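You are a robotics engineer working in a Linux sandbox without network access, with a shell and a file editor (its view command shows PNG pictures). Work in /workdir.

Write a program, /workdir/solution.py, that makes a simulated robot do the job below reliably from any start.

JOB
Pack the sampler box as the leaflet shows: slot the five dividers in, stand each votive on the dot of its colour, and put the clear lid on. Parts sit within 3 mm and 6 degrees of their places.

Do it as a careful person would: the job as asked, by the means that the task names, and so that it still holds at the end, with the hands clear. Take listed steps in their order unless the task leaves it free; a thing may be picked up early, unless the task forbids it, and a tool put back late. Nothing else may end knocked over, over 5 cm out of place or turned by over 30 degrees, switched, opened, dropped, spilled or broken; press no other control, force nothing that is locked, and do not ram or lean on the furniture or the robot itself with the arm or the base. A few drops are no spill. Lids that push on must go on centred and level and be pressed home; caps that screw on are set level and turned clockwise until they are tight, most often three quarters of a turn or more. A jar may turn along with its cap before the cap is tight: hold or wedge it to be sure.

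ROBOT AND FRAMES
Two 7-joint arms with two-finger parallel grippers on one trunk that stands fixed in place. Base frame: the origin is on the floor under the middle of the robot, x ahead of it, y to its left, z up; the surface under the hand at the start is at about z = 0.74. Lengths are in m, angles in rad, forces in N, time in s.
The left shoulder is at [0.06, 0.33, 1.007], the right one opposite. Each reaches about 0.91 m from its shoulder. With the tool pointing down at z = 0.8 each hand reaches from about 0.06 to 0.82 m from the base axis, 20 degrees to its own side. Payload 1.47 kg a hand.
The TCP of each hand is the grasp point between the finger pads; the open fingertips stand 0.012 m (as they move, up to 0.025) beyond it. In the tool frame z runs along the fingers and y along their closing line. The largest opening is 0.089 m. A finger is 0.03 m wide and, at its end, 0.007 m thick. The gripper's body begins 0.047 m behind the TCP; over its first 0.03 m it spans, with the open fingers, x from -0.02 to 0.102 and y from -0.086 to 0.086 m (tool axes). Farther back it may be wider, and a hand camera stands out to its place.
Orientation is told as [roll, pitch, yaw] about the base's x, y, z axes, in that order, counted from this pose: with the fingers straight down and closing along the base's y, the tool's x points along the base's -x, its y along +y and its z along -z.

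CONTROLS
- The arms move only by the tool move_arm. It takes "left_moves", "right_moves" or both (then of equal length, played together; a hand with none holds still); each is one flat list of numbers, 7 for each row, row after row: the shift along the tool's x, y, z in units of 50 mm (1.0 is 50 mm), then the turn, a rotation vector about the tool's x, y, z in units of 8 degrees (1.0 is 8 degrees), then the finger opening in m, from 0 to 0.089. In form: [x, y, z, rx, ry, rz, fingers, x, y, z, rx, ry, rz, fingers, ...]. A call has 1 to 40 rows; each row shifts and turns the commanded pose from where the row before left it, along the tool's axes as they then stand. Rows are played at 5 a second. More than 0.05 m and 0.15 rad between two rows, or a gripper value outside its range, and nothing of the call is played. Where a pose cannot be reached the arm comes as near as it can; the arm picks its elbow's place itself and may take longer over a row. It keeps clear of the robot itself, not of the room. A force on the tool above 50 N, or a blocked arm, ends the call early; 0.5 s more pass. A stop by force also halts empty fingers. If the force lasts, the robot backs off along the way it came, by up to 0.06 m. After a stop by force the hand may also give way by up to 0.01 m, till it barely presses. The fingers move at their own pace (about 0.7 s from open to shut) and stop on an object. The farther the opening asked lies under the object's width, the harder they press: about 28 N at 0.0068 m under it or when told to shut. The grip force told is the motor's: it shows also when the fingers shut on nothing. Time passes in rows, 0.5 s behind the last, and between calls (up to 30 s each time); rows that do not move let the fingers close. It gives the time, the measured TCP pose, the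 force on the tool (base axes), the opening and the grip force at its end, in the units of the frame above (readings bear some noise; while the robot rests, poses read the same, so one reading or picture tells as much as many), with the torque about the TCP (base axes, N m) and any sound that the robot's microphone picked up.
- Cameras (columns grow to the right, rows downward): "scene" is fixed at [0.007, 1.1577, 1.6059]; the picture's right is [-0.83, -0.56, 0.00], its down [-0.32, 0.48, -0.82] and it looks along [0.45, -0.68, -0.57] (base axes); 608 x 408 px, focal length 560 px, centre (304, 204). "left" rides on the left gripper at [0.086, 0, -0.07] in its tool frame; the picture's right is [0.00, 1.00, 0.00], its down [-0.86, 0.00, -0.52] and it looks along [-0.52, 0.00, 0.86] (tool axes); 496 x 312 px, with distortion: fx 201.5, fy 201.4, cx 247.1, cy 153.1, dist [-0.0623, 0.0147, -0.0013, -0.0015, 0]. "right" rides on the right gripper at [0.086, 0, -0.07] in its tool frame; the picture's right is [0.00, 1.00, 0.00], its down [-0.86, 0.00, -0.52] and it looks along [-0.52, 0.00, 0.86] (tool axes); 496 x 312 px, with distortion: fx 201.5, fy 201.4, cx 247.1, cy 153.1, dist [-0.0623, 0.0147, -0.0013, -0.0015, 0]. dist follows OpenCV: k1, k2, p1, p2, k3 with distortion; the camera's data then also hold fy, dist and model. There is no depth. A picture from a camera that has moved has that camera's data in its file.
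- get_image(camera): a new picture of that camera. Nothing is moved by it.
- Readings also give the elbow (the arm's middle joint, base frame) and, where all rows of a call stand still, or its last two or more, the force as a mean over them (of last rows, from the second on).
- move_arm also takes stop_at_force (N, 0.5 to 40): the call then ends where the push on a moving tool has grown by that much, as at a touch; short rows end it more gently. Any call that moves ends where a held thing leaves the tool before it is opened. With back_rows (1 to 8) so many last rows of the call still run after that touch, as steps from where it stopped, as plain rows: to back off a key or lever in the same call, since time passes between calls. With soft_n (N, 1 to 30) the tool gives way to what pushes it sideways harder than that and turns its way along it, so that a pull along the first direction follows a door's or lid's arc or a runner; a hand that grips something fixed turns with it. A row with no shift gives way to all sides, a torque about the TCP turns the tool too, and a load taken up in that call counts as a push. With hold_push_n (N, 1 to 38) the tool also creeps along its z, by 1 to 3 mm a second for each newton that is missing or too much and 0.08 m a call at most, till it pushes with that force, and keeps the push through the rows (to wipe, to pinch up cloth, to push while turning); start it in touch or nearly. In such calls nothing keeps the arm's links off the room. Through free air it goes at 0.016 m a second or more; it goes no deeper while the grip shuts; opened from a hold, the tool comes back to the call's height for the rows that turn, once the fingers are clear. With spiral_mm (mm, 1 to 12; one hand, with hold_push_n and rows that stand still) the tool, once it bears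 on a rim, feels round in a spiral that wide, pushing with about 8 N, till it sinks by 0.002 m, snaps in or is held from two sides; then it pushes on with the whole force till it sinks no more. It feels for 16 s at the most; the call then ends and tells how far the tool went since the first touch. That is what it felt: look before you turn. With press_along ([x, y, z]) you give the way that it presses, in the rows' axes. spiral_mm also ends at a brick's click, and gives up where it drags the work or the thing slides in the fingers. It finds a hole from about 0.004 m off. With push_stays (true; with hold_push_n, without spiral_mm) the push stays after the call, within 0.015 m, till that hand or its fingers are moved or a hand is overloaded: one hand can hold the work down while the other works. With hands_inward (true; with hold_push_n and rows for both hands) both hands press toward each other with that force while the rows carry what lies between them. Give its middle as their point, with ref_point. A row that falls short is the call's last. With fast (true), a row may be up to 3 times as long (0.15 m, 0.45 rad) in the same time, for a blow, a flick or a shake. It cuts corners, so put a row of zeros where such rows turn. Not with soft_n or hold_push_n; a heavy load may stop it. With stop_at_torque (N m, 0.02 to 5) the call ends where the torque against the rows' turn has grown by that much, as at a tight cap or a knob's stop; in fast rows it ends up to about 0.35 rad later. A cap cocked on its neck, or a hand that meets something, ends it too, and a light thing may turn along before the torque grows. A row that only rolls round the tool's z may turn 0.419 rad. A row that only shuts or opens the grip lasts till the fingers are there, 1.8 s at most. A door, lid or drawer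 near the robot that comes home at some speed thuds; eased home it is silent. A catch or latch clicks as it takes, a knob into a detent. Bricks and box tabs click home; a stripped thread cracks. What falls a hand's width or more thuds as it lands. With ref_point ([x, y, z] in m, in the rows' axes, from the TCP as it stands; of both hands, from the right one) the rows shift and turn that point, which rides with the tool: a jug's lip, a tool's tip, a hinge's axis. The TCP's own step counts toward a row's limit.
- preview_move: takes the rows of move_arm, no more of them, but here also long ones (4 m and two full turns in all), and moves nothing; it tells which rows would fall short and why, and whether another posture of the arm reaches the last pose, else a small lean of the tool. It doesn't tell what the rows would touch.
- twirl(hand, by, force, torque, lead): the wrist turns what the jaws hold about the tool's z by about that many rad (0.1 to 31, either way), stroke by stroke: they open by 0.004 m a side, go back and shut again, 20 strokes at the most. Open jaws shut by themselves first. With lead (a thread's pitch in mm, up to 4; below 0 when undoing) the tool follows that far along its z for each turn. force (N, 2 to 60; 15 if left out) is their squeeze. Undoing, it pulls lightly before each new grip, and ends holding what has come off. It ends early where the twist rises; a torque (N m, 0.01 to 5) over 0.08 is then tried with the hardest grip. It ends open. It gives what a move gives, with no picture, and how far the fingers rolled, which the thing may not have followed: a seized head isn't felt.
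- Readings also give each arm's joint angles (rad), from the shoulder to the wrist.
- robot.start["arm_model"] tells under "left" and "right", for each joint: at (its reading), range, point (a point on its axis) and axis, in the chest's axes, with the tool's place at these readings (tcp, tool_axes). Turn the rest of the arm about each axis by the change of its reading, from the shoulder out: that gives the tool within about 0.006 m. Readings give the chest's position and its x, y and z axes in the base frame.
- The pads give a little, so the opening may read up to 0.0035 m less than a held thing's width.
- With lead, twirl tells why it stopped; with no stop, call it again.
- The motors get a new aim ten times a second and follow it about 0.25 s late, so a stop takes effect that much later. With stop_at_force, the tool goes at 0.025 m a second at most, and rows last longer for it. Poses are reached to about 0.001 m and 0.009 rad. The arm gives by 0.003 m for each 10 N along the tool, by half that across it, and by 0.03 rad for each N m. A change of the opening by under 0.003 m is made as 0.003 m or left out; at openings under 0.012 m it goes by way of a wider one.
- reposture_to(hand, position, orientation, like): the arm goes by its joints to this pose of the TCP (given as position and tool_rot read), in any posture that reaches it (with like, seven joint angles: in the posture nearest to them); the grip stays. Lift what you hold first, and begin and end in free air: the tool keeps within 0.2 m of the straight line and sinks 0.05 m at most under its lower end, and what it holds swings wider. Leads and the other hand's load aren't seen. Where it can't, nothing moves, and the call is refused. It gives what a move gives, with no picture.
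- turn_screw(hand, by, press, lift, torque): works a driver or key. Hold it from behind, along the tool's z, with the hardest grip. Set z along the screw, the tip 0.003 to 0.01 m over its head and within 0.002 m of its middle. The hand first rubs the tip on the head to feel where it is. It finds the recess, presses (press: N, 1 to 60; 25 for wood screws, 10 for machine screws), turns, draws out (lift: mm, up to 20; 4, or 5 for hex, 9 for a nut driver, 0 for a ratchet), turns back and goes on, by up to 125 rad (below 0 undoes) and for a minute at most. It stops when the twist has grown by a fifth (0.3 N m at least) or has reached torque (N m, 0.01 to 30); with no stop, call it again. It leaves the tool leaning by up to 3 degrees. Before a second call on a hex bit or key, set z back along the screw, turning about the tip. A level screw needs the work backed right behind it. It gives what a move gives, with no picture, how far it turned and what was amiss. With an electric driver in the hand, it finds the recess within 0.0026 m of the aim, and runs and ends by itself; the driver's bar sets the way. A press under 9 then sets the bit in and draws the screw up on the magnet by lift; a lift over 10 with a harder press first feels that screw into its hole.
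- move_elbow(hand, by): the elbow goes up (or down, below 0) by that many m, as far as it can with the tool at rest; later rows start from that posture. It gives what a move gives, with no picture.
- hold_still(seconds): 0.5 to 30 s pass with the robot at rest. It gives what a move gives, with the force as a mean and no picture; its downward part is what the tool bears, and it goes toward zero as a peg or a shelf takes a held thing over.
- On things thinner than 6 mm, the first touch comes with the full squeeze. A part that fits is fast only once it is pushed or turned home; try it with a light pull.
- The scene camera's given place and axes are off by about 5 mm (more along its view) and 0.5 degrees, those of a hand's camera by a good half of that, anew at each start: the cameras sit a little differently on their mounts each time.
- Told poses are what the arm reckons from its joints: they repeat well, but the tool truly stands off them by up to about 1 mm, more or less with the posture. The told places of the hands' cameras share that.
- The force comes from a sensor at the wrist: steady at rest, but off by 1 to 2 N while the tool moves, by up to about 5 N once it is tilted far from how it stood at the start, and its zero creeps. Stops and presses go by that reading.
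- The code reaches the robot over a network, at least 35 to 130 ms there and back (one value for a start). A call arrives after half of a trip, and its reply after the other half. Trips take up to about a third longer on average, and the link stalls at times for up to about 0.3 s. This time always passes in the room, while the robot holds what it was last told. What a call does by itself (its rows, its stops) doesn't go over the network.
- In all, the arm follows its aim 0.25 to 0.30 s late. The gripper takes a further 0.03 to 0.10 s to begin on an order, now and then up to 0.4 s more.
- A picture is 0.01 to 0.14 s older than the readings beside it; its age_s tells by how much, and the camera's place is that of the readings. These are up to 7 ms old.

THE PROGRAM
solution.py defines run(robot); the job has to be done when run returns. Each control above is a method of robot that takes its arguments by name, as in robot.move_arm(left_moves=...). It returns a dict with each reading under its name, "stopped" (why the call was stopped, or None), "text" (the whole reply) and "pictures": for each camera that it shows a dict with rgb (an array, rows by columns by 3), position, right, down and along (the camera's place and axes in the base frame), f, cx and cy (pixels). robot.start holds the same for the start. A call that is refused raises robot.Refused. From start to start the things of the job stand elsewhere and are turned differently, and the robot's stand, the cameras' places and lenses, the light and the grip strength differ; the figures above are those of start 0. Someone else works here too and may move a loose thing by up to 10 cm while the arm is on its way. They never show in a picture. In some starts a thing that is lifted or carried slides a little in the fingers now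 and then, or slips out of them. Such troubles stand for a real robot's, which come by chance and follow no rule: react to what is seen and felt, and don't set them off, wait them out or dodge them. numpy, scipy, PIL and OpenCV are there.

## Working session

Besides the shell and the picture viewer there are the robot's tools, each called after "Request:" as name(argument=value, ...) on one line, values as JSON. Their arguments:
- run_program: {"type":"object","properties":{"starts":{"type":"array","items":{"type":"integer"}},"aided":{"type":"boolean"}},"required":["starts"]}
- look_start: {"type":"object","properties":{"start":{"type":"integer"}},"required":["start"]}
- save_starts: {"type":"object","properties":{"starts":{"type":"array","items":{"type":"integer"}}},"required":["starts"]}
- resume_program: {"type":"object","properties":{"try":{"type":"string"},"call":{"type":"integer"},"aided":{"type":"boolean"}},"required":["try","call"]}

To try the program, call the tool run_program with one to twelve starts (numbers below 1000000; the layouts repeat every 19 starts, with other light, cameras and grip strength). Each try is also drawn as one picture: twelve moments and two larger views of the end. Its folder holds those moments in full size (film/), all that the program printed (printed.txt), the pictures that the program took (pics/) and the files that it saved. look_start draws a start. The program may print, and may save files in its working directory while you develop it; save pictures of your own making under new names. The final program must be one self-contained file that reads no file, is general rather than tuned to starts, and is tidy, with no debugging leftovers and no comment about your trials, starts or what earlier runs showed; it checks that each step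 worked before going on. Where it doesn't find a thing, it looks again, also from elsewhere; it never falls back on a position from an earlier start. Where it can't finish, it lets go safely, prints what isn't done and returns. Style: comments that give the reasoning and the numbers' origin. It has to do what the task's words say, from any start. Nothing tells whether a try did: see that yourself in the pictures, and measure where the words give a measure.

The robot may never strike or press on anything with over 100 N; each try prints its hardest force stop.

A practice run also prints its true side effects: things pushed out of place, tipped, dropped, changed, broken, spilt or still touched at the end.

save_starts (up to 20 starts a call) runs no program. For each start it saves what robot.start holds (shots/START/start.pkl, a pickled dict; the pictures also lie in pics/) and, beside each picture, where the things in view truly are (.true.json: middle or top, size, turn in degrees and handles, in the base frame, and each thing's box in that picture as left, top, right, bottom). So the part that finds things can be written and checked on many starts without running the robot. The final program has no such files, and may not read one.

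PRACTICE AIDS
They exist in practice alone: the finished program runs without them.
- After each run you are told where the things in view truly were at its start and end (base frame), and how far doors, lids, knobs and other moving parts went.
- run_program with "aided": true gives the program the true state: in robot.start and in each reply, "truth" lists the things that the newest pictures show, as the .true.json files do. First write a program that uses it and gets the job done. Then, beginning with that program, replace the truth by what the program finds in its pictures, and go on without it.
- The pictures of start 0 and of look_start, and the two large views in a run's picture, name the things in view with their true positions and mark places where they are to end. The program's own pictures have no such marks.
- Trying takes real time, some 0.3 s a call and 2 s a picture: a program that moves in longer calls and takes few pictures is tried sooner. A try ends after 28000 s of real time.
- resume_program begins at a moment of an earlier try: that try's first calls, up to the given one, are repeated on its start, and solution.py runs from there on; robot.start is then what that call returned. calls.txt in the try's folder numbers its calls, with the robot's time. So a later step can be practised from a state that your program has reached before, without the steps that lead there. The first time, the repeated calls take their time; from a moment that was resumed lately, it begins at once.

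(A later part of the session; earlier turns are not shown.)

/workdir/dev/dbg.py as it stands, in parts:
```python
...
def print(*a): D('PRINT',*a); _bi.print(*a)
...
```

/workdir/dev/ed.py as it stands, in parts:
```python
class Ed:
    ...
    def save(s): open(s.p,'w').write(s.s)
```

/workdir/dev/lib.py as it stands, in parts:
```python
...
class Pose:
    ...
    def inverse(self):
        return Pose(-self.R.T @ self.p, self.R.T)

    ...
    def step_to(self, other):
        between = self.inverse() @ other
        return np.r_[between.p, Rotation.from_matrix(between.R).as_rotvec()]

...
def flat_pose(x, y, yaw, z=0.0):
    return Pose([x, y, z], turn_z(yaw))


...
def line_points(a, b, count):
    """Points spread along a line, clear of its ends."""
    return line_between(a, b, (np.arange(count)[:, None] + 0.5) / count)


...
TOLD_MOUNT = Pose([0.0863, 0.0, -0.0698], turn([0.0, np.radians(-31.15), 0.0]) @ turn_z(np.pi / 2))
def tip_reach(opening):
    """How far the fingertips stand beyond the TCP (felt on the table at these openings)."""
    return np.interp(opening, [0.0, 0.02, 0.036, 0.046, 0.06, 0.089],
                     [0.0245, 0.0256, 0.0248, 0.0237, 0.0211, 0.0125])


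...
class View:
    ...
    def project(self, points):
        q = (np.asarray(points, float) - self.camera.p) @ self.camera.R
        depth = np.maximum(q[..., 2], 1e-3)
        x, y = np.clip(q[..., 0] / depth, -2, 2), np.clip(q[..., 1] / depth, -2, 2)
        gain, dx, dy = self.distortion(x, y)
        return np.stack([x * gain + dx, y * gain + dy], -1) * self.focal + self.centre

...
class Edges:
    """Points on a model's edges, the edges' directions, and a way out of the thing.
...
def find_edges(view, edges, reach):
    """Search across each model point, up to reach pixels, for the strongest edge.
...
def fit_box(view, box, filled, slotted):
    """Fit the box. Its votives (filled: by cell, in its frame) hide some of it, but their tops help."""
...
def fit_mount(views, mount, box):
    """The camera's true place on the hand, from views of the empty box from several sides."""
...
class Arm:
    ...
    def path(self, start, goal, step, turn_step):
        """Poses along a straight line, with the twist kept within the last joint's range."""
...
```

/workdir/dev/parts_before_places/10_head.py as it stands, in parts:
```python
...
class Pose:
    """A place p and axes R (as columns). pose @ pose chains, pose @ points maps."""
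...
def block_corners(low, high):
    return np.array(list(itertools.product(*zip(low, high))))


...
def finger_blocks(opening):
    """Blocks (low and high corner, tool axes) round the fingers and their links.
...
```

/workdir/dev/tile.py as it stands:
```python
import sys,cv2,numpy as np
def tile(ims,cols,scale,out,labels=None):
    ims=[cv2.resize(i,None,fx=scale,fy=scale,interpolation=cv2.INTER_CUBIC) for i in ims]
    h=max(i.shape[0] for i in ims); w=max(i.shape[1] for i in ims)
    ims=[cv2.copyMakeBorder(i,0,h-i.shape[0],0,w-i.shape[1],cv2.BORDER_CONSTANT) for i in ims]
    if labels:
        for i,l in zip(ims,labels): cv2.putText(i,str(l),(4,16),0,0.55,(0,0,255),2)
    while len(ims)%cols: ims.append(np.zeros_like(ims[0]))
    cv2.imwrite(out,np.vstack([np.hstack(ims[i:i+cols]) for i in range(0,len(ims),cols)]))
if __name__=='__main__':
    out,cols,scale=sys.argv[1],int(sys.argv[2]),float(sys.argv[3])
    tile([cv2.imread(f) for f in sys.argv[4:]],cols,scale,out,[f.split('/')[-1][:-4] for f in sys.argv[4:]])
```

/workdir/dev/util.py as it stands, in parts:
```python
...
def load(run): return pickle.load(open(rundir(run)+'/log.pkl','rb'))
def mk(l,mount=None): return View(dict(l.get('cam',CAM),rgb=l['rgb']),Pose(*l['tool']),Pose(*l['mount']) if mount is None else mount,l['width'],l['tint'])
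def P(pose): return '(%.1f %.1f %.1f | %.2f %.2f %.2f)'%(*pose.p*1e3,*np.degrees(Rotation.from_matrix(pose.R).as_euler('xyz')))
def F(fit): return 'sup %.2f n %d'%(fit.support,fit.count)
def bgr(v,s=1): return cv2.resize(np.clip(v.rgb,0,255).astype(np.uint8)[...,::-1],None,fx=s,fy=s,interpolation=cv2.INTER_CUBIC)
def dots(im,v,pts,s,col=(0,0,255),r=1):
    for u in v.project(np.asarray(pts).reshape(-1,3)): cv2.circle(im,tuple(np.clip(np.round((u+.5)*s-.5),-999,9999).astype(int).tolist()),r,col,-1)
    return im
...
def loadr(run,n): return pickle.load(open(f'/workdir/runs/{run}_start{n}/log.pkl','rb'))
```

```bash
cd /workdir; sed -n 1,62p runs/048_start508/dbg.txt | cut -c1-230; cat dev/util.py dev/r.sh; grep -n "def look" -A22 dev/parts/50_arm.py; sed -n 1,75p dev/parts/20_view.py
```

```text
  mv l n=18 t=10.8 p=[627.5, 260.4, 1016.8] miss=[0.5, -0.5, 1.0] [0.0, -0.1, 0.2] F=[0.1, -0.1, 0.1] w=0.0888/0 el=[0.21, 0.37, 1.26] q=[-0.5, 0.4, 0.7, 1.5, -0.3, 1.4, 1.7] as=0.05  
  [pic 0 left view_of/<genexpr>/wide_views t=11 cpu=1]
  mv r n=9 t=13.7 p=[500.1, -428.5, 1019.9] miss=[0.2, 0.5, 0.1] [-0.1, -0.1, 0.0] F=[-0.3, 0.1, -0.1] w=0.0888/0 el=[0.08, -0.34, 1.3] q=[-0.1, -0.1, -0.1, 2.0, -0.0, 1.2, 0.0] as=0.00  
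  elbow left [0.21 0.34 1.26] [-0.2  0.4  0.4  1.5 -0.1  1.3  1.6] aside 0.03 15.9 (-0.0 -0.2 0.3 | 0.00 -0.08 0.17)
  mv l n=16 t=19.7 p=[607.3, -97.0, 902.1] miss=[0.2, 0.3, 0.4] [-0.1, 0.1, -0.2] F=[0.1, 0.0, 0.0] w=0.0888/0 el=[0.28, 0.2, 1.15] q=[0.4, 0.9, 0.4, 1.0, -0.3, 1.3, 2.2] as=0.04  
  [pic 1 left view_of/calibrate/work t=20 cpu=1]
  mv l n=16 t=23.8 p=[610.6, -92.6, 921.5] miss=[0.7, 0.1, -0.1] [-0.2, -0.0, -0.1] F=[0.1, 0.0, 0.1] w=0.0888/0 el=[0.29, 0.21, 1.15] q=[0.4, 0.9, 0.6, 0.9, -0.5, 1.4, 0.9] as=0.05  
  [pic 2 left view_of/calibrate/work t=24 cpu=1]
  mv l n=17 t=28.0 p=[611.1, -84.7, 874.9] miss=[0.5, 0.0, 0.1] [-0.2, -0.0, 0.1] F=[-0.2, 0.0, 0.1] w=0.0888/0 el=[0.31, 0.22, 1.12] q=[0.3, 1.0, 0.8, 0.9, -0.6, 1.4, -0.5] as=0.06  
  [pic 3 left view_of/calibrate/work t=28 cpu=1]
  elbow left [0.3  0.2  1.14] [ 0.4  1.   0.5  0.9 -0.4  1.3 -0.6] aside 0.04 29.4 (0.3 0.1 0.1 | -0.05 -0.00 0.08)
  mv l n=15 t=33.1 p=[611.5, -90.7, 902.3] miss=[-0.4, 0.1, 0.2] [0.2, -0.1, -0.1] F=[-0.2, -0.1, -0.1] w=0.0888/0 el=[0.3, 0.22, 1.15] q=[0.3, 0.9, 0.6, 1.0, -0.5, 1.3, -1.7] as=0.06  
  [pic 4 left view_of/calibrate/work t=33 cpu=1]
mount left [-1.   6.1  3.4  7.3 -1.8 -6.9] (611.2 -99.1 0.0 | 0.00 0.00 98.59) sup 0.95 n 1502
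  elbow left [0.29 0.2  1.16] [ 0.4  0.9  0.4  1.  -0.4  1.3 -1.8] aside 0.04 36.3 (0.1 -0.1 0.4 | 0.11 0.04 -0.11)
  mv l n=35 t=44.0 p=[630.3, 265.9, 1018.3] miss=[-0.5, 0.2, -0.8] [-0.1, -0.0, 0.2] F=[-0.1, -0.1, 0.1] w=0.0888/0 el=[0.2, 0.3, 1.27] q=[0.3, 0.3, -0.2, 1.5, 0.1, 1.3, 1.4] as=0.01  
  [pic 5 left view_of/<genexpr>/wide_views t=44 cpu=3]
votive red(675.8 218.9 773.2 | 0.00 -0.00 1.00) sup 0.77 n 34 hinted 
votive purple(607.8 80.3 768.6 | -0.00 0.00 1.00) sup 0.71 n 22 hinted 
votive red(808.0 149.6 774.1 | -0.00 -0.00 1.00) sup 0.45 n 20 hinted 
votive blue(743.5 217.9 770.3 | -0.00 -0.00 1.00) sup 0.95 n 42 hinted 
votive blue(743.8 150.1 769.4 | -0.00 -0.00 1.00) sup 0.90 n 38 hinted 
votive green(608.1 149.7 770.3 | 0.00 -0.00 1.00) sup 0.95 n 38 hinted 
votive green(608.1 218.3 771.3 | -0.00 -0.00 1.00) sup 0.98 n 43 hinted 
votive yellow(907.4 273.2 770.2 | 0.00 0.00 1.00) sup 0.34 n 15 hinted 
votive yellow(676.2 79.7 768.2 | -0.00 -0.00 1.00) sup 0.75 n 27 hinted 
votive purple(757.9 65.0 768.6 | -0.00 -0.00 1.00) sup 0.35 n 7 hinted 
votive white(676.0 149.6 770.1 | -0.00 -0.00 1.00) sup 0.62 n 25 hinted 
votive white(652.9 339.1 770.2 | -0.00 0.00 1.00) sup 1.00 n 28 hinted 
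  mv l n=16 t=48.5 p=[667.9, 328.8, 1018.3] miss=[0.3, 0.2, -0.8] [0.1, 0.2, 0.0] F=[-0.2, 0.0, 0.1] w=0.0888/0 el=[0.24, 0.32, 1.24] q=[0.0, 0.5, -0.1, 1.3, 0.0, 1.4, -0.0] as=0.00  
  [pic 6 left view_of/<genexpr>/wide_views t=48 cpu=4]
votive red(676.3 218.4 772.8 | -0.00 0.00 1.00) sup 0.86 n 38 hinted old
votive purple(608.3 81.8 770.2 | -0.00 0.00 1.00) sup 0.59 n 22 hinted old
votive blue(743.7 218.2 772.2 | 0.00 0.00 1.00) sup 0.86 n 38 hinted old
votive blue(743.4 150.3 771.1 | -0.00 -0.00 1.00) sup 0.73 n 32 hinted old
votive green(608.2 149.8 770.0 | -0.00 0.00 1.00) sup 0.86 n 38 hinted old
votive green(608.9 218.2 772.0 | -0.00 0.00 1.00) sup 0.84 n 37 hinted old
votive yellow(675.2 79.5 768.2 | -0.00 -0.00 1.00) sup 0.70 n 26 hinted old
votive purple(754.9 61.7 768.8 | -0.00 -0.00 1.00) sup 0.11 n 5  old
votive white(675.5 149.6 770.4 | 0.00 -0.00 1.00) sup 0.61 n 27 hinted old
votive white(654.4 338.7 766.9 | -0.00 -0.00 1.00) sup 0.91 n 40 hinted old
votive purple(760.4 49.3 776.4 | 0.00 -0.00 1.00) sup 0.39 n 17 hinted 
  mv l n=17 t=53.2 p=[624.9, 352.5, 1018.5] miss=[0.2, 0.1, -1.0] [0.2, -0.0, -0.1] F=[0.0, 0.0, 0.0] w=0.0888/0 el=[0.2, 0.34, 1.27] q=[-0.1, 0.3, 0.1, 1.5, -0.0, 1.3, -1.5] as=0.01  
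  [pic 7 left view_of/<genexpr>/wide_views t=53 cpu=4]
votive yellow(908.8 274.4 768.4 | 0.00 -0.00 1.00) sup 0.37 n 10  old
votive white(653.9 338.6 764.3 | -0.00 -0.00 1.00) sup 1.00 n 44 hinted old
votive yellow(891.1 272.8 768.8 | 0.00 -0.00 1.00) sup 0.37 n 10 hinted 
votive yellow(708.3 704.5 772.1 | -0.00 0.00 1.00) sup 0.16 n 7 hinted 
  mv l n=17 t=57.8 p=[280.1, 579.7, 1021.1] miss=[0.1, 0.3, -1.1] [0.1, 0.1, 0.1] F=[0.0, -0.1, 0.1] w=0.0888/0 el=[-0.03, 0.29, 1.29] q=[-0.6, -0.5, -0.2, 2.4, -0.1, 1.3, -0.7] as=0.04  
  mv r n=23 t=64.2 p=[559.9, 5.7, 1018.1] miss=[0.4, 0.4, -0.3] [0.0, -0.1, 0.3] F=[-0.2, 0.0, 0.0] w=0.0888/0 el=[0.22, -0.25, 1.25] q=[0.4, 0.5, 0.3, 1.3, -0.1, 1.4, -1.4] as=0.02  
  [pic 8 right view_of/<genexpr>/wide_views t=64 cpu=5]
  mv r n=11 t=67.5 p=[617.1, -100.6, 902.8] miss=[-0.0, 0.2, -0.2] [-0.0, 0.2, 0.3] F=[-0.2, 0.2, 0.1] w=0.0888/0 el=[0.25, -0.29, 1.24] q=[0.2, 0.5, 0.3, 1.5, -0.2, 1.1, -1.9] as=0.03  
  [pic 9 right view_of/calibrate/work t=68 cpu=5]
  mv r n=16 t=71.5 p=[615.2, -95.8, 921.6] miss=[-0.3, 0.1, -0.2] [0.1, -0.0, -0.3] F=[-0.3, -0.1, -0.1] w=0.0888/0 el=[0.23, -0.27, 1.24] q=[0.3, 0.5, 0.1, 1.5, -0.1, 1.1, -0.7] as=0.01  
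  [pic 10 right view_of/calibrate/work t=72 cpu=5]
  mv r n=17 t=75.7 p=[600.6, -94.4, 876.0] miss=[0.2, 0.6, -1.0] [-0.1, 0.1, -0.1] F=[-0.1, 0.0, 0.0] w=0.0888/0 el=[0.22, -0.25, 1.24] q=[0.5, 0.5, -0.1, 1.7, 0.1, 1.0, 0.7] as=0.01  
  [pic 11 right view_of/calibrate/work t=76 cpu=5]
  mv r n=15 t=79.6 p=[614.2, -93.5, 902.5] miss=[-0.5, -0.5, 0.1] [-0.2, -0.1, -0.2] F=[-0.1, 0.0, -0.1] w=0.0888/0 el=[0.22, -0.22, 1.23] q=[0.7, 0.5, -0.3, 1.5, 0.2, 1.1, 1.8] as=0.03  
  [pic 12 right view_of/calibrate/work t=80 cpu=5]
mount right [-0.8 -2.9  3.9 -3.3  3.  -5. ] (612.4 -97.7 0.0 | 0.00 0.00 98.74) sup 0.98 n 1575
  mv r n=32 t=87.8 p=[561.5, 5.5, 1022.1] miss=[-0.1, 0.9, 0.5] [0.2, 0.0, 0.2] F=[-0.1, -0.2, -0.1] w=0.0888/0 el=[0.22, -0.25, 1.24] q=[0.4, 0.5, 0.3, 1.3, -0.1, 1.4, -1.4] as=0.02  
  [pic 13 right view_of/<genexpr>/wide_views t=88 cpu=6]
import sys,glob,pickle,json; sys.path.insert(0,'/workdir/dev')
from lib import *
from tile import tile
np.set_printoptions(suppress=True,linewidth=200,precision=4)
CAM=dict(f=201.5,fy=201.4,cx=247.1,cy=153.1,dist=[-0.0623,0.0147,-0.0013,-0.0015,0])
def rundir(run): return sorted(glob.glob(f'/workdir/runs/{run}*'))[0]
def load(run): return pickle.load(open(rundir(run)+'/log.pkl','rb'))
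def mk(l,mount=None): return View(dict(l.get('cam',CAM),rgb=l['rgb']),Pose(*l['tool']),Pose(*l['mount']) if mount is None else mount,l['width'],l['tint'])
def P(pose): return '(%.1f %.1f %.1f | %.2f %.2f %.2f)'%(*pose.p*1e3,*np.degrees(Rotation.from_matrix(pose.R).as_euler('xyz')))
def F(fit): return 'sup %.2f n %d'%(fit.support,fit.count)
def bgr(v,s=1): return cv2.resize(np.clip(v.rgb,0,255).astype(np.uint8)[...,::-1],None,fx=s,fy=s,interpolation=cv2.INTER_CUBIC)
def dots(im,v,pts,s,col=(0,0,255),r=1):
    for u in v.project(np.asarray(pts).reshape(-1,3)): cv2.circle(im,tuple(np.clip(np.round((u+.5)*s-.5),-999,9999).astype(int).tolist()),r,col,-1)
    return im
def ortho(v,frame,w,h,res):
    a,b=np.meshgrid((np.arange(int(w/res))+.5)*res-w/2,(np.arange(int(h/res))+.5)*res-h/2)
    return np.clip(v.sample(v.rgb,v.project(frame@np.dstack([a,-b,0*a])),cv2.INTER_CUBIC),0,255).astype(np.uint8)[...,::-1].copy()
NOM=Pose([0.0863,0,-0.0698],Rotation.from_euler('zyx',[90,-31.15,0],degrees=True).as_matrix())
def old(l,m):
    cam=camera_pose(l['pic']); return View(l['pic'],cam@NOM.inverse(),NOM.nudged(m),0.089,np.ones(3))
def loads(n,pre=('009','010','011')):
    for p in pre:
        g=glob.glob(f'/workdir/runs/{p}_start{n}/log.pkl')
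        if g: return pickle.load(open(g[0],'rb'))
def V(v): return '%s(%.1f %.1f %.1f | %.2f %.2f %.2f)%s'%(v.colour,*v.middle*1e3,*v.axis,'!'*bool(v.sure))
import lib
lib.P,lib.F,lib.V=P,F,V
lib.D=lambda *a:None
def loadr(run,n): return pickle.load(open(f'/workdir/runs/{run}_start{n}/log.pkl','rb'))
#!/bin/bash
# run a scratch script given on stdin inside dev/
cd /workdir/dev; cat > _s$$.py; OMP_NUM_THREADS=1 OPENBLAS_NUM_THREADS=1 python3 _s$$.py "$@"; rm -f _s$$.py
236:    def look(self, haze=0.0):
237-        picture = self.robot.get_image(camera=self.side)["pictures"][self.side]
238-        haze = self.load.haze if self.load else haze
239-        view = View(picture, self.tool_at(picture), self.mount, self.width, self.tint, haze)
240-        self.tint = view.tint
241-        return view
242-
243-    def viewpoint(self, target, distance, twist, lean=0.0, slant=0.35):
244-        """A pose that shows the target, slant rad from the tool's z toward the fingers.
245-
246-        The fingers hide what lies beyond 0.65 rad. The tool leans more if it has to.
247-        """
248-        for extra in np.arange(0, 0.9, 0.05):
249-            axes = self.posed(target, twist, lean + extra).R
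250-            ray = axes @ [-np.sin(slant), 0, np.cos(slant)]
251-            pose = Pose(target - distance * ray - axes @ self.mount.p, axes)
252-            if pose.p[2] < CARRY_HEIGHT:
253-                pose = pose.shifted(ray * (CARRY_HEIGHT - pose.p[2]) / ray[2])
254-            if self.reaches(pose):
255-                return pose
256-        return None
257-
258-
# ------------------------------------------------------------------------ pictures
# Hue (degrees) and least saturation of each paint once the table is made grey. The
# pale boards reach hue 43 at saturation 0.47, and a blue wall reaches saturation 0.3.
PAINTS = {"red": (-18, 10, 0.45), "yellow": (41, 70, 0.50), "green": (72, 160, 0.28),
          "blue": (200, 238, 0.38), "purple": (250, 315, 0.24)}


def camera_pose(picture):
    axes = np.array([picture["right"], picture["down"], picture["along"]], float).T
    return Pose(picture["position"], Rotation.from_matrix(axes).as_matrix())


class View:
    """One picture of a hand camera, with what is needed to measure in it.

    tint is the camera's colour cast, or None to measure it in this picture; haze is the
    share of white that the clear lid adds to what is seen through it.
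    """

    def __init__(self, picture, tool, mount, opening, tint, haze=0.0):
        self.rgb = np.asarray(picture["rgb"], np.float32)
        self.tool, self.camera = tool, tool @ mount
        self.focal = np.array([picture["f"], picture.get("fy", picture["f"])])
        self.centre = np.array([picture["cx"], picture["cy"]])
        self.dist = np.array(picture.get("dist", np.zeros(5)), float)
        self.size = np.array(self.rgb.shape[1::-1])
        self.clear = np.ones(self.rgb.shape[:2], np.float32)
        self.clear[-22:] = 0          # the gripper's housing shows along the lower edge
        self.clear = self.without([tool @ block_corners(*block) for block in finger_blocks(opening)]).clear
        self.tint = self.table_tint() if tint is None else tint
        balanced = cv2.GaussianBlur(self.rgb, (0, 0), 0.8) / np.float32(self.tint * 255)
        self.balanced = np.maximum(balanced - np.float32(haze), 0.01) / np.float32(1 - haze)
        hue, self.saturation, self.value = cv2.split(
            cv2.cvtColor(self.balanced, cv2.COLOR_RGB2HSV))
        self.hue = (hue + 40) % 360 - 40
        # Where a thing's colour is known, deep shade and glare may take much of it away.
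        self.masks, self.lax_masks = self.colour_masks(1.0), self.colour_masks(0.6)

    def table_tint(self):
        """The colour of the bare grey table nearest to the robot; of its lighter half, as shade is bluer."""
        pixels = self.project(Chart([0.27, -0.35], [0.9, 0.5], 0.01).points(TABLE)).reshape(-1, 2)
        grey = np.percentile(self.sample(self.rgb, pixels[self.sees(pixels)][:400]), 75, axis=0)
        return grey / grey.mean()

    def without(self, hulls):
        """This view with the convex things with these corner points masked out."""
        hidden = np.zeros(self.clear.shape, np.uint8)
        for corners in hulls:
            if np.min((corners - self.camera.p) @ self.camera.R[:, 2]) > 0.005:
                outline = cv2.convexHull(np.round(self.project(corners)).astype(np.int32))
                cv2.fillConvexPoly(hidden, outline, 1)
        view = copy.copy(self)
        view.clear = self.clear * (1 - cv2.dilate(hidden, np.ones((5, 5), np.uint8)))
        return view

    def colour_masks(self, strictness):
        hue, saturation, value = self.hue, self.saturation, self.value / strictness ** 2
        masks = {name: (hue > low) & (hue < high) & (saturation > least * strictness) & (value > 0.2)
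                 for name, (low, high, least) in PAINTS.items()}
        # White wax takes on some tan from the boards, so this mask is wide and holds
        # the table as well: white things are told by their edges and their brightness.
        masks["white"] = (saturation < 0.24) & (value > 0.4)
        least = self.balanced.min(2)
        around = cv2.medianBlur(np.uint8(np.clip(least[::4, ::4], 0, 1) * 255), 31) / np.float32(255)
        masks["bright"] = masks["white"] & (least > 1.12 * cv2.resize(around, least.shape[::-1]))
        masks["brown"] = (hue > 6) & (hue < 31) & (saturation > 0.2)
        masks["brass"] = (hue > 33) & (hue < 60) & (saturation > 0.56)
        return {name: mask.astype(np.float32) for name, mask in masks.items()}

    def distortion(self, x, y):
        k1, k2, p1, p2, k3 = self.dist
        r2 = x * x + y * y
        return (1 + r2 * (k1 + r2 * (k2 + r2 * k3)),
                2 * p1 * x * y + p2 * (r2 + 2 * x * x), p1 * (r2 + 2 * y * y) + 2 * p2 * x * y)
```

```bash
cd /workdir/dev; ./r.sh <<'E'
from util import *
L=loadr('048',508)
print(L[0].keys(), L[0]['cam'], L[8]['cam'])
def cal(ids,guess):
    vs=[mk(L[i],TOLD_MOUNT) for i in ids]
    m,b,f=fit_mount(vs,TOLD_MOUNT,guess)
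    # held-top error this mount implies vs the one used
    return m,b,f,vs
g=flat_pose(.612,-.098,np.radians(98.6))
m0=cal([0,1,2,3,4],g)[0]
pt=np.array([0,0,0.0056])
def at(m):
    d=m0.inverse()@pt; r=m.R@d; return (m.p+r*(pt[2]-m.p[2])/r[2])*1e3
for ids in ([0,1,2,3,4],[1,2,3,4],[0,2,3,4],[0,1,3,4],[0,1,2,4],[0,1,2,3]):
    m,b,f,vs=cal(ids,g); print(ids,np.round(f.x[3:]*1e3,1),P(b),F(f),'held would read',at(m).round(1))
    if len(ids)==5:
        for v in vs:
            bb,ff=fit_box(v,b,{},()); print('   ',P(bb),F(ff))
E
grep -n "class Fit" -A75 parts/20_view.py; ls /workdir/runs/048_start508 /workdir/runs/048_start508/pics | head -30
```

```text
dict_keys(['tag', 'side', 'rgb', 'cam', 'tool', 'mount', 'width', 'tint', 't', 'truth']) {'f': 201.5, 'fy': 201.4, 'cx': 247.1, 'cy': 153.1, 'dist': array([-0.0623,  0.0147, -0.0013, -0.0015,  0.    ])} {'f': 201.5, 'fy': 201.4, 'cx': 247.1, 'cy': 153.1, 'dist': array([-0.0623,  0.0147, -0.0013, -0.0015,  0.    ])}
[0, 1, 2, 3, 4] [-1.   6.1  3.4  7.3 -1.8 -6.9] (611.2 -99.1 0.0 | 0.00 0.00 98.59) sup 0.95 n 1502 held would read [0.  0.  5.6]
    (611.2 -99.5 0.0 | 0.00 0.00 98.64) sup 0.89 n 265
    (611.2 -99.2 0.0 | 0.00 0.00 98.59) sup 0.98 n 310
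    (611.3 -99.1 0.0 | 0.00 0.00 98.56) sup 0.94 n 315
    (611.2 -98.9 0.0 | 0.00 0.00 98.55) sup 0.99 n 295
    (611.0 -99.2 0.0 | 0.00 0.00 98.67) sup 0.98 n 321
[1, 2, 3, 4] [-0.4  4.9  3.2  2.3 -6.2  2.6] (611.1 -99.1 0.0 | 0.00 0.00 97.99) sup 0.97 n 1240 held would read [ 0.8 -0.2  5.6]
[0, 2, 3, 4] [-0.8  6.2  3.4  7.3 -2.5 -7.5] (611.2 -99.0 0.0 | 0.00 0.00 98.61) sup 0.95 n 1193 held would read [-0.1  0.2  5.6]
[0, 1, 3, 4] [-1.2  6.1  3.4  7.5 -1.2 -5.9] (611.2 -99.1 0.0 | 0.00 0.00 98.56) sup 0.96 n 1188 held would read [ 0.  -0.2  5.6]
[0, 1, 2, 4] [-1.5  6.4  3.4  8.2 -0.1 -5.1] (611.2 -99.2 0.0 | 0.00 0.00 98.55) sup 0.95 n 1208 held would read [-0.3 -0.4  5.6]
[0, 1, 2, 3] [-1.   6.   3.4  7.2 -1.9 -7.3] (611.3 -99.1 0.0 | 0.00 0.00 98.59) sup 0.95 n 1182 held would read [0.2 0.  5.6]
213:class Fit:
214-    """Fit the numbers x of model(x, view), a list of Edges, to some views.
215-
216-    spread tells how far each number may lie from its first guess. Afterwards support
217-    is the share of the visible model points that lie on an edge, and count their number.
218-    """
219-
220-    def __init__(self, views, model, guess, spread, reaches=(6, 4, 2.5, 2)):
221-        guess, spread = np.array(guess, float), np.array(spread, float)
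222-        self.x = guess.copy()
223-        for reach in reaches:
224-            matches = [[np.concatenate(part) for part in
225-                        zip(*(find_edges(view, edges, reach) for edges in model(self.x, view)))]
226-                       for view in views]
227-
228-            def misfit(x):
229-                parts = []
230-                for view, (found, normal, _, good) in zip(views, matches):
231-                    points = np.concatenate([edges.points for edges in model(x, view)])
232-                    parts.append(np.sum((view.project(points) - found) * normal, 1)[good])
233-                return np.concatenate(parts)
234-
235-            error = misfit(self.x)
236-            slopes = np.stack([(misfit(self.x + step) - error) / 1e-5
237-                               for step in 1e-5 * np.eye(len(guess))], 1)
238-            change = np.zeros(len(guess))
239-            for width in np.geomspace(reach, 0.2 * reach, 6):
240-                # Cauchy weights; an edge is good to about a third of a pixel.
241-                weight = 9 / (1 + ((error + slopes @ change) / width) ** 2) ** 2
242-                normal_matrix = slopes.T @ (slopes * weight[:, None]) + np.diag(spread ** -2)
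243-                change = np.linalg.solve(normal_matrix, (guess - self.x) / spread ** 2
244-                                         - slopes.T @ (weight * error))
245-            self.x = self.x + change
246-        self.count = int(np.sum(np.abs(misfit(self.x)) < 0.8))
247-        self.support = self.count / max(sum(match[2].sum() for match in matches), 1)
248-
249-
/workdir/runs/048_start508:
calls.txt
dbg.txt
film
film.png
log.pkl
pics
printed.txt
solution.py

/workdir/runs/048_start508/pics:
000_left.json
000_left.png
000_right.json
000_right.png
000_scene.json
000_scene.png
005_left.json
005_left.png
012_left.json
012_left.png
014_left.json
014_left.png
017_left.json
017_left.png
021_left.json
021_left.png
025_left.json
025_left.png
027_left.json
```

```bash
cd /workdir/dev; grep -n "def finger_blocks" -B12 -A22 parts/10_head.py; sed -n 125,212p parts/20_view.py; ./r.sh <<'E'
from util import *
ims=[]
for run,n,i in (('048',508,2),('048',508,10),('046',444,2),('044',356,2)):
    L=loadr(run,n); m=[l for l in L if l['side']==L[i]['side']][-1]['mount']
    v=mk(L[i],Pose(*m)); im=bgr(v,3)
    for b in finger_blocks(L[i]['width']): dots(im,v,v.tool@block_corners(*b),3,r=2)
    ims.append(im[450:,250:1250])
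cv2.imwrite('/workdir/v/fing.png',np.vstack([np.hstack(ims[:2]),np.hstack(ims[2:])]))
E
```

```text
157-TOLD_MOUNT = Pose([0.0863, 0.0, -0.0698], turn([0.0, np.radians(-31.15), 0.0]) @ turn_z(np.pi / 2))
158-
159-
160-def tip_reach(opening):
161-    """How far the fingertips stand beyond the TCP (felt on the table at these openings)."""
162-    return np.interp(opening, [0.0, 0.02, 0.036, 0.046, 0.06, 0.089],
163-                     [0.0245, 0.0256, 0.0248, 0.0237, 0.0211, 0.0125])
164-
165-
166-PADS = (tip_reach(2 * VOTIVE_RADIUS) - 0.009) * UP        # their middle is 9 mm behind the tips
167-
168-
169:def finger_blocks(opening):
170-    """Blocks (low and high corner, tool axes) round the fingers and their links.
171-
172-    Felt against the table's edge: a finger is 7 mm thick for its last 6 mm only, then
173-    14 mm, and 40 mm above the tip its link runs outward at 45 degrees.
174-    """
175-    half, tip = opening / 2, tip_reach(opening)
176-    one_side = [([-0.015, half, tip - 0.006], [0.015, half + 0.007, tip]),
177-                ([-0.015, half, tip - 0.040], [0.015, half + 0.0142, tip - 0.006]),
178-                ([-0.016, half, tip - 0.050], [0.016, half + 0.024, tip - 0.040]),
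179-                ([-0.019, half, tip - 0.080], [0.019, half + 0.042, tip - 0.050])]
180-    other_side = [([lo[0], -hi[1], lo[2]], [hi[0], -lo[1], hi[2]]) for lo, hi in one_side]
181-    return np.array(one_side + other_side)
182-
183-
184-# The body's first 30 mm as the task gives them, with the camera's bar split off, then
185-# the housing and the wrist as the scene camera shows them, taken generously.
186-BODY_BLOCKS = np.array([([-0.020, -0.086, -0.080], [0.020, 0.086, -0.047]),
187-                        ([0.0, -0.020, -0.110], [0.104, 0.020, -0.047]),
188-                        ([-0.040, -0.060, -0.170], [0.060, 0.060, -0.075]),
189-                        ([-0.075, -0.050, -0.300], [0.050, 0.050, -0.115])])
190-
191-
        return cv2.warpAffine(image, move, image.shape[1::-1],
                              flags=cv2.INTER_LINEAR | cv2.WARP_INVERSE_MAP)


# -------------------------------------------------------------------- edge fitting
class Edges:
    """Points on a model's edges, the edges' directions, and a way out of the thing.

    inside names the mask that must hold just within the edge; with brighter, the
    inside must be the lighter side; shown leaves out points that are hidden. A faint
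    edge is straight, brighter, and shows only in the mean of many points.
    """

    def __init__(self, points, along, outward, inside=None, brighter=False, shown=True, faint=False):
        self.points = np.asarray(points, float)
        self.along = np.broadcast_to(along, self.points.shape)
        self.outward = np.broadcast_to(outward, self.points.shape)
        self.inside, self.brighter, self.shown, self.faint = inside, brighter or faint, shown, faint


def find_edges(view, edges, reach):
    """Search across each model point, up to reach pixels, for the strongest edge.

    Gives the pixels found, the normals, which points are in view and which were found.
    """
    pixels = view.project(edges.points)
    normal = unit(view.project(edges.points + 1e-4 * edges.along) - pixels)[:, ::-1] * [1, -1]
    outward = view.project(edges.points + 1e-4 * edges.outward) - pixels
    normal *= np.where(np.sum(normal * outward, 1) < 0, -1, 1)[:, None]
    step, pad = 0.25, 8
    offsets = np.arange(-round(reach / step) - pad, round(reach / step) + pad + 1) * step
    across = pixels[:, None] + offsets[:, None] * normal[:, None]
    slope = ndimage.gaussian_filter1d(view.sample(view.rgb, across, cv2.INTER_CUBIC),
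                                      0.7 / step, axis=1, order=1) / step
    # Blue tells white card from tan wood best.
    strength = -1.5 * slope[..., 2] if edges.brighter else np.linalg.norm(slope, axis=2)
    # Picture grain gives slopes of up to 3 grey levels a pixel.
    least, most = (1.2, 4) if edges.faint else (4, 40)
    if edges.faint:
        strength = ndimage.uniform_filter1d(np.clip(strength, -12, 12), 11, axis=0)
    peak = (strength >= np.roll(strength, 1, 1)) & (strength > np.roll(strength, -1, 1))
    peak &= np.abs(offsets) <= reach
    if edges.inside:
        within = view.sample(view.lax_masks[edges.inside], across - 2.5 * normal[:, None])
        peak &= within > 0.4
    # Of two edges the nearer wins, unless the other is much the stronger.
    merit = np.where(peak, np.minimum(strength, most) / (1 + (offsets / reach) ** 2), 0)
    best = np.clip(merit.argmax(1), 1, len(offsets) - 2)
    before, top, after = (strength[np.arange(len(best)), best + k] for k in (-1, 0, 1))
    fine = np.clip(0.5 * (before - after) / np.minimum(before - 2 * top + after, -1e-6), -1, 1)
    found = pixels + (offsets[best] + fine * step)[:, None] * normal
    in_view = view.sees(pixels) & edges.shown
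    return found, normal, in_view, in_view & (merit.max(1) > 0) & (top > least) & view.sees(found)


def rectangle_edges(pose, half, count, **kind):
    """The sides of a rectangle round the pose's origin, in its xy plane."""
    edges = []
    for axis, sign in itertools.product((0, 1), (-1, 1)):
        out, along = sign * np.eye(3)[axis], np.eye(3)[1 - axis]
        middle, span = out * half[axis], along * (half[1 - axis] - 0.004)
        edges.append(Edges(pose @ line_points(middle - span, middle + span, count),
                           pose.R @ along, pose.R @ out, **kind))
    return edges


def cone_edges(view, foot, top, foot_radius, top_radius, inside=None):
    """A blunt cone's outline: two tangents, and of each end's rim the arc that joins them."""
    middle, axis, height = (foot + top) / 2, unit(top - foot), np.linalg.norm(top - foot)
    to_eye = view.camera.p - middle
    axes = axes_along(axis, to_eye)
    radius_at_eye = line_between(foot_radius, top_radius, 0.5 + to_eye @ axis / height)
    touch = np.clip(radius_at_eye / (to_eye @ axes[:, 0]), -1, 1)   # cosine of the tangents' place
    circle = ring(28)
    outward = circle @ axes.T
    edges = []
    for end, centre, radius in ((-1, foot, foot_radius), (1, top, top_radius)):
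        face_shows = end * (to_eye @ axis) > height / 2
        points = centre - end * BEVEL * axis + (radius - BEVEL * (end > 0)) * outward
        edges.append(Edges(points, np.cross(axis, outward), unit(points - middle), inside,
                           shown=circle[:, 0] <= touch if face_shows else circle[:, 0] > touch))
    for side in (-1, 1):
        out = axes @ [touch, side * np.sqrt(1 - touch ** 2), 0]
        edges.append(Edges(line_points(foot + foot_radius * out, top + top_radius * out, 8),
                           axis, out, inside, shown=abs(touch) < 0.6))
    return edges
```

View /workdir/v/fing.png

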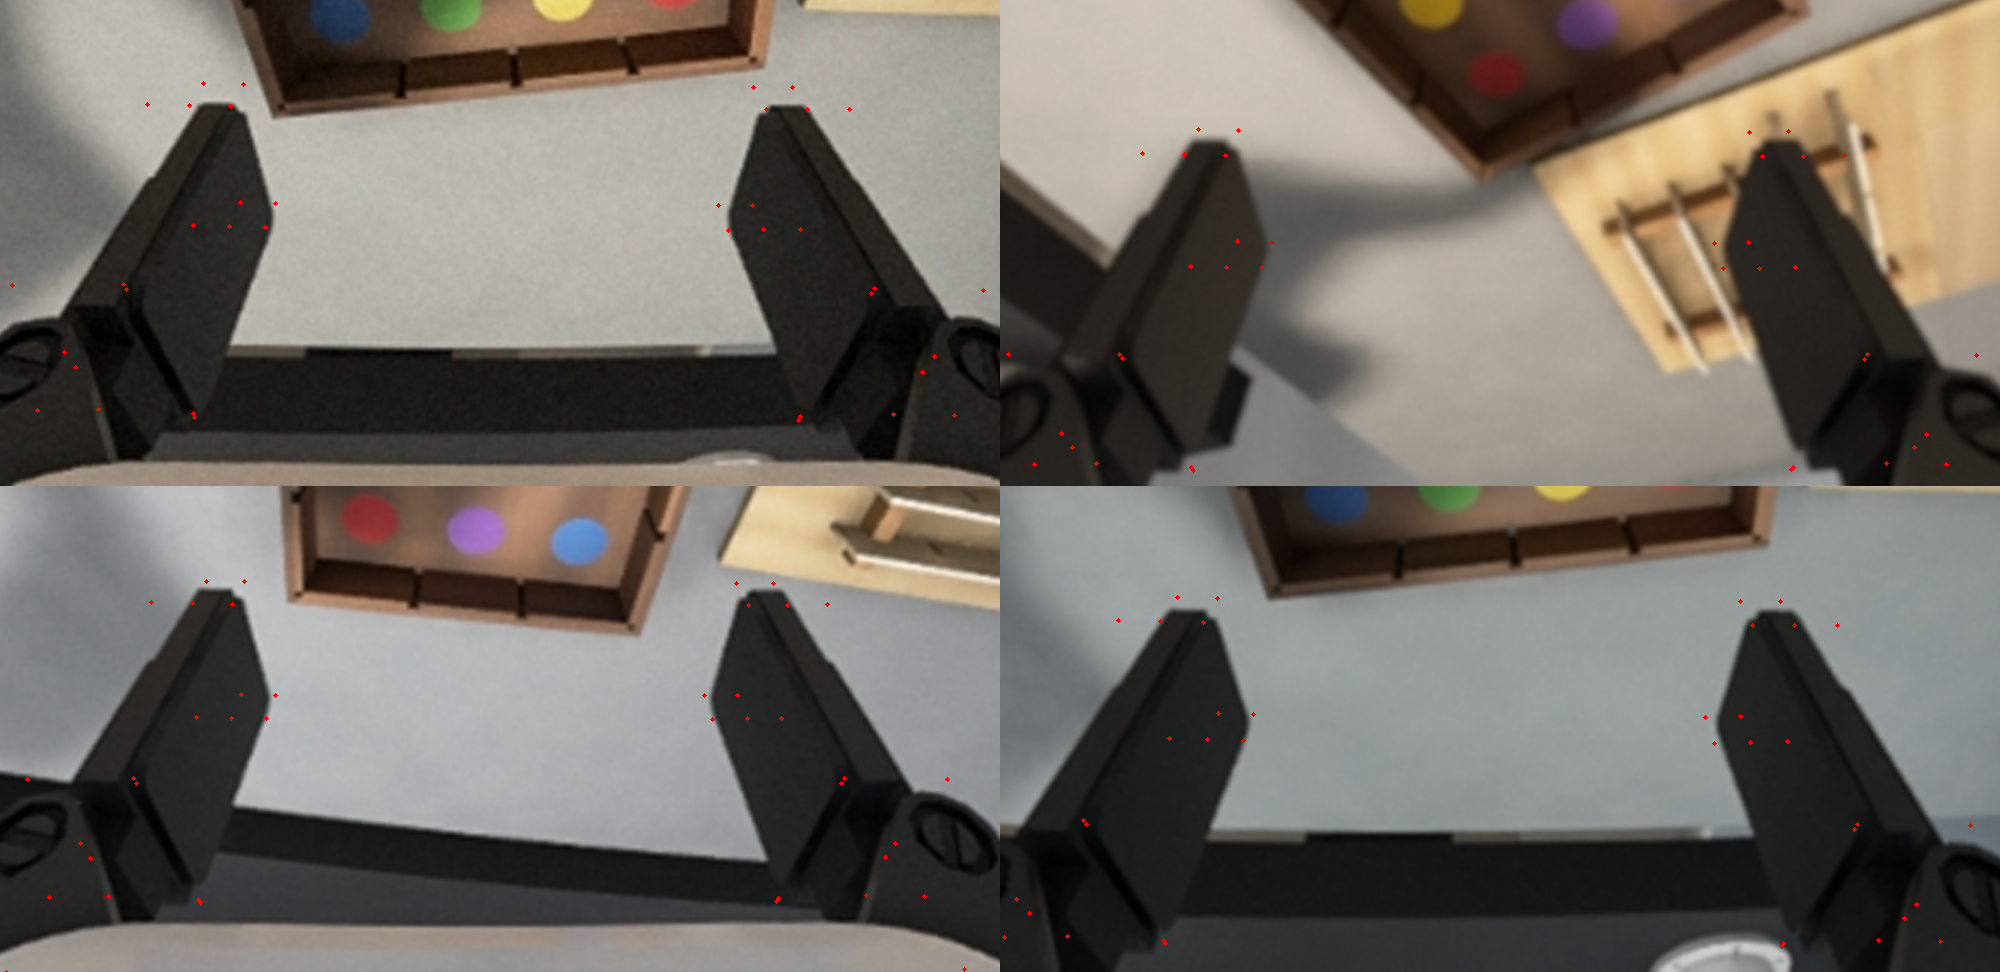

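```bash
cd /workdir/dev; ls ../runs/*/log.pkl | wc -l; cat > fingfit.py <<'E'
from util import *
import re,copy,os
num=r'(-?\d+\.?\d*)'
def heldstats(d):
    plan=None; held=None; res={'left':[],'right':[]}
    for l in open(d+'/dbg.txt'):
        if l.startswith('plan '):
            m=re.search(r'hold \w+\(%s %s %s'%(num,num,num),l)
            if not m: continue
            plan=(l.split()[1],np.array([float(x) for x in m.groups()])); held=None
        m=re.match(r'held [a-z]+\(%s %s %s'%(num,num,num),l)
        if m: held=np.array([float(x) for x in m.groups()])
        if l.startswith('check') and plan and held is not None:
            res[plan[0]].append([*(held-plan[1])[:2],float(l.split()[-1])]); held=None
    return {s:(np.median(r,0) if len(r)>2 else [np.nan]*3) for s,r in res.items()}
if __name__=='__main__':
    out=[]
    for f in sorted(glob.glob('/workdir/runs/04*_start*/log.pkl')+glob.glob('/workdir/runs/03[3-9]*_start*/log.pkl')):
        try: L=pickle.load(open(f,'rb'))
        except Exception as e: continue
        d=os.path.dirname(f); hs=heldstats(d)
        for side in ('left','right'):
            ls=[l for l in L if l['side']==side]
            if len(ls)<5 or 'calibrate' not in ls[1]['tag']: continue
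            truth=None
            out.append(dict(name=os.path.basename(d),side=side,views=ls[:5],mount=ls[-1]['mount'],held=hs[side],n=len(ls)))
    pickle.dump(out,open('/workdir/dev/calviews.pkl','wb')); print(len(out))
E
python3 fingfit.py; ./r.sh <<'E'
from util import *
C=pickle.load(open('calviews.pkl','rb'))
print(len({(c['name'][4:],c['side']) for c in C}))
print([ (l['tag'],round(l['width'],4)) for l in C[0]['views']])
t=C[0]['views'][1]['truth']; print(type(t), t and [ (x.get('name'),x.get('middle') or x.get('top'),x.get('turn')) for x in t][:20] if isinstance(t,list) else t)
E
```

```text
162
106
100
[('view_of/<genexpr>/wide_views', 0.0888), ('view_of/calibrate/work', 0.0888), ('view_of/calibrate/work', 0.0888), ('view_of/calibrate/work', 0.0888), ('view_of/calibrate/work', 0.0888)]
<class 'list'> [('sampler box', None, None), ('long divider', None, None), ('long divider', None, None), ('short divider', None, None), ('short divider', None, None), ('short divider', None, None), ('votive', None, None), ('votive', None, None), ('votive', None, None), ('votive', None, None), ('votive', None, None), ('votive', None, None), ('votive', None, None), ('votive', None, None), ('votive', None, None), ('votive', None, None)]
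```

```bash
cd /workdir/dev; ./r.sh <<'E'
from util import *
import copy
C=pickle.load(open('calviews.pkl','rb'))
print(C[0]['views'][1]['truth'][0])
def finger_edges(tool, opening, d=(0,0,0)):
    tip,half=tip_reach(opening),opening/2
    X,Y,Z=tool.R.T; E=[]
    for s in (-1,1):
        def line(a,b,n): return tool@(line_points(np.array(a)*[1,s,1],np.array(b)*[1,s,1],n)+d)
        E.append(Edges(line([0.0105,half+0.002,tip],[0.0105,half+0.005,tip],4),Y,-Z,brighter=True))   # end
        E.append(Edges(line([-0.007,half,tip],[0.007,half,tip],6),X,s*Y,brighter=True))   # pad's tip edge
        E.append(Edges(line([-0.015,half,tip-0.008],[-0.015,half,tip-0.028],8),Z,s*Y,brighter=True))   # pad's far edge
    return E
R=[]
seen=set()
for c in C:
    k=(c['name'][4:],c['side'])
    if k in seen: continue
    seen.add(k)
    vs=[mk(l,Pose(*c['mount'])) for l in c['views']]
    offs=[]
    for v in vs:
        v.clear=np.ones_like(v.clear)
        o=[]
        for e in finger_edges(v.tool,0.0888):
            f,n,iv,g=find_edges(v,e,7)
            r=np.sum((f-v.project(e.points))*n,1)
            o.append(np.median(r[g]) if g.sum()>1 else np.nan)
        offs.append(o)
    o=np.nanmedian(offs,0)
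    R.append([*o,*c['held'],c['side']=='left'])
R=np.array(R,float); np.save('/tmp/R.npy',R)
print('median',np.nanmedian(R,0).round(2)); print('sd',np.nanstd(R,0).round(2))
ok=~np.isnan(R).any(1); print(ok.sum())
end=(R[:,0]+R[:,3])/2; lat=(R[:,1]-R[:,4])/2
print('corr end vs dx',np.corrcoef(end[ok],R[ok,6])[0,1],np.polyfit(end[ok],R[ok,6],1),' lat vs dy',np.corrcoef(lat[ok],R[ok,7])[0,1],np.polyfit(lat[ok],R[ok,7],1))
for i in np.argsort(end)[list(range(6))+list(range(-6,0))]: print(R[i].round(2))
E
```

```text
{'name': 'sampler box', 'centre': [0.551, 0.057, 0.757], 'size': [0.232, 0.18, 0.035], 'yaw': 3.0, 'tilt': 0, 'foot_top_z': [0.74, 0.775]}
median [-2.97  1.99  0.5  -2.68  2.33  0.95  0.    0.1   0.9   0.5 ]
sd [0.94 0.59 0.76 1.07 0.58 0.58 0.51 0.25 0.31 0.5 ]
55
corr end vs dx -0.35630021031692405 [-0.1634 -0.4842]  lat vs dy -0.9500564573700582 [-0.6058 -0.0283]
[-6.31  0.77  1.16 -6.75  0.61  1.47  0.4  -0.1   0.8   1.  ]
[-6.58  0.58  1.05 -6.13  1.01  1.35 -0.3   0.1   0.7   1.  ]
[-4.75  1.77  1.52 -5.2   0.92  0.51  0.5  -0.3   1.    1.  ]
[-4.28  0.85  0.07 -4.97  1.35  1.19   nan   nan   nan  0.  ]
[-4.64  1.28  0.31 -4.22  1.76  1.26  0.8   0.1   1.1   1.  ]
[-4.12  1.7   0.79 -3.84  1.76  0.87 -0.4   0.1   0.8   1.  ]
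[-1.38  3.21  1.44 -1.05  3.24  1.08   nan   nan   nan  0.  ]
[-1.4   2.37 -0.81 -0.79  3.52  1.39 -0.05  0.4   0.75  1.  ]
[-1.45  2.09 -0.7  -0.4   3.39  0.75   nan   nan   nan  0.  ]
[-0.68  4.1   1.97 -0.8   4.48  2.71   nan   nan   nan  0.  ]
[-0.9   1.47 -1.85  0.08  3.64  1.48 -0.8   0.6   1.4   1.  ]
[-0.02  1.66 -2.44  0.85  3.96  0.56 -2.1   0.45  2.55  1.  ]
```

```bash
cd /workdir/dev; cat > fing2.py <<'E'
from util import *
import copy
C0=pickle.load(open('calviews.pkl','rb')); seen=set(); C=[]
for c in C0[::-1]:
    k=(c['name'][4:],c['side'])
    if k not in seen: seen.add(k); C.append(c)
def finger_edges(tool, opening, d=(0,0,0)):
    tip,half=tip_reach(opening),opening/2
    X,Y,Z=tool.R.T; E=[]
    for s in (-1,1):
        def line(a,b,n): return tool@(line_points(np.array(a)*[1,s,1],np.array(b)*[1,s,1],n)+np.array(d)*[1,s,1])
        E.append(Edges(line([0.0105,half+0.002,tip],[0.0105,half+0.005,tip],4),Y,-Z,brighter=True))   # end
        E.append(Edges(line([-0.007,half,tip],[0.007,half,tip],6),X,s*Y,brighter=True))   # pad's tip edge
        E.append(Edges(line([-0.015,half,tip-0.008],[-0.015,half,tip-0.028],8),Z,s*Y,brighter=True))   # pad's far edge
    return E
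def shift(m0,m,pt):
    d=m0.inverse()@pt; r=m.R@d; return (m.p+r*(pt[2]-m.p[2])/r[2]-pt)[:2]*1e3
E
./r.sh <<'E'
from fing2 import *
rows=[]
for c in C:
    v=mk(c['views'][2],Pose(*c['mount'])); v.clear=np.ones_like(v.clear)
    es=finger_edges(v.tool,0.0888); o=[]
    for e in (es[0],es[3]):
        f,n,iv,g=find_edges(v,e,8); o+=list(np.sum((f-v.project(e.points))*n,1)[g])
    rows.append((np.median(o) if o else 0,c,v))
rows.sort(key=lambda r:r[0]); ims=[]
for o,c,v in rows[:3]+[rows[50]]+rows[-2:]:
    print(c['name'],c['side'],round(o,2),(TOLD_MOUNT.step_to(Pose(*c['mount']))*1e3).round(1),c['held'],c['views'][0]['cam']['f'],c['views'][0]['cam']['cy'])
    im=bgr(v,4)
    for e in finger_edges(v.tool,0.0888): dots(im,v,e.points,4,r=2)
    ims.append(np.hstack([im[650:1150,450:800],im[650:1150,1200:1550]]))
cv2.imwrite('/workdir/v/fing.png',np.vstack([np.hstack(ims[:3]),np.hstack(ims[3:])]))
E
```

```text
046_start443 left -6.4 [-1.2 -2.   2.4 -8.  11.6  3.4] [ 0.4 -0.1  0.8] 201.5 153.1
044_start360 left -6.2 [-2.2  0.8  4.4 -2.5 -0.5  1. ] [-0.3  0.1  0.7] 201.5 153.1
034_start115 left -5.12 [-0.9  1.   3.3 -7.  -1.9 -2.8] [ 0.5 -0.3  1. ] 201.5 153.1
035_start129 right -3.07 [ 0.1  1.3  0.6 -6.8  3.1 -6.7] [nan, nan, nan] 201.5 153.1
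035_start130 left -0.9 [ 1.5  1.3 -1.1  5.6  6.1 -3.8] [-0.8  0.6  1.4] 201.5 153.1
048_start508 left -0.03 [-1.   6.1  3.4  7.3 -1.8 -6.9] [-2.1   0.45  2.55] 201.5 153.1
```

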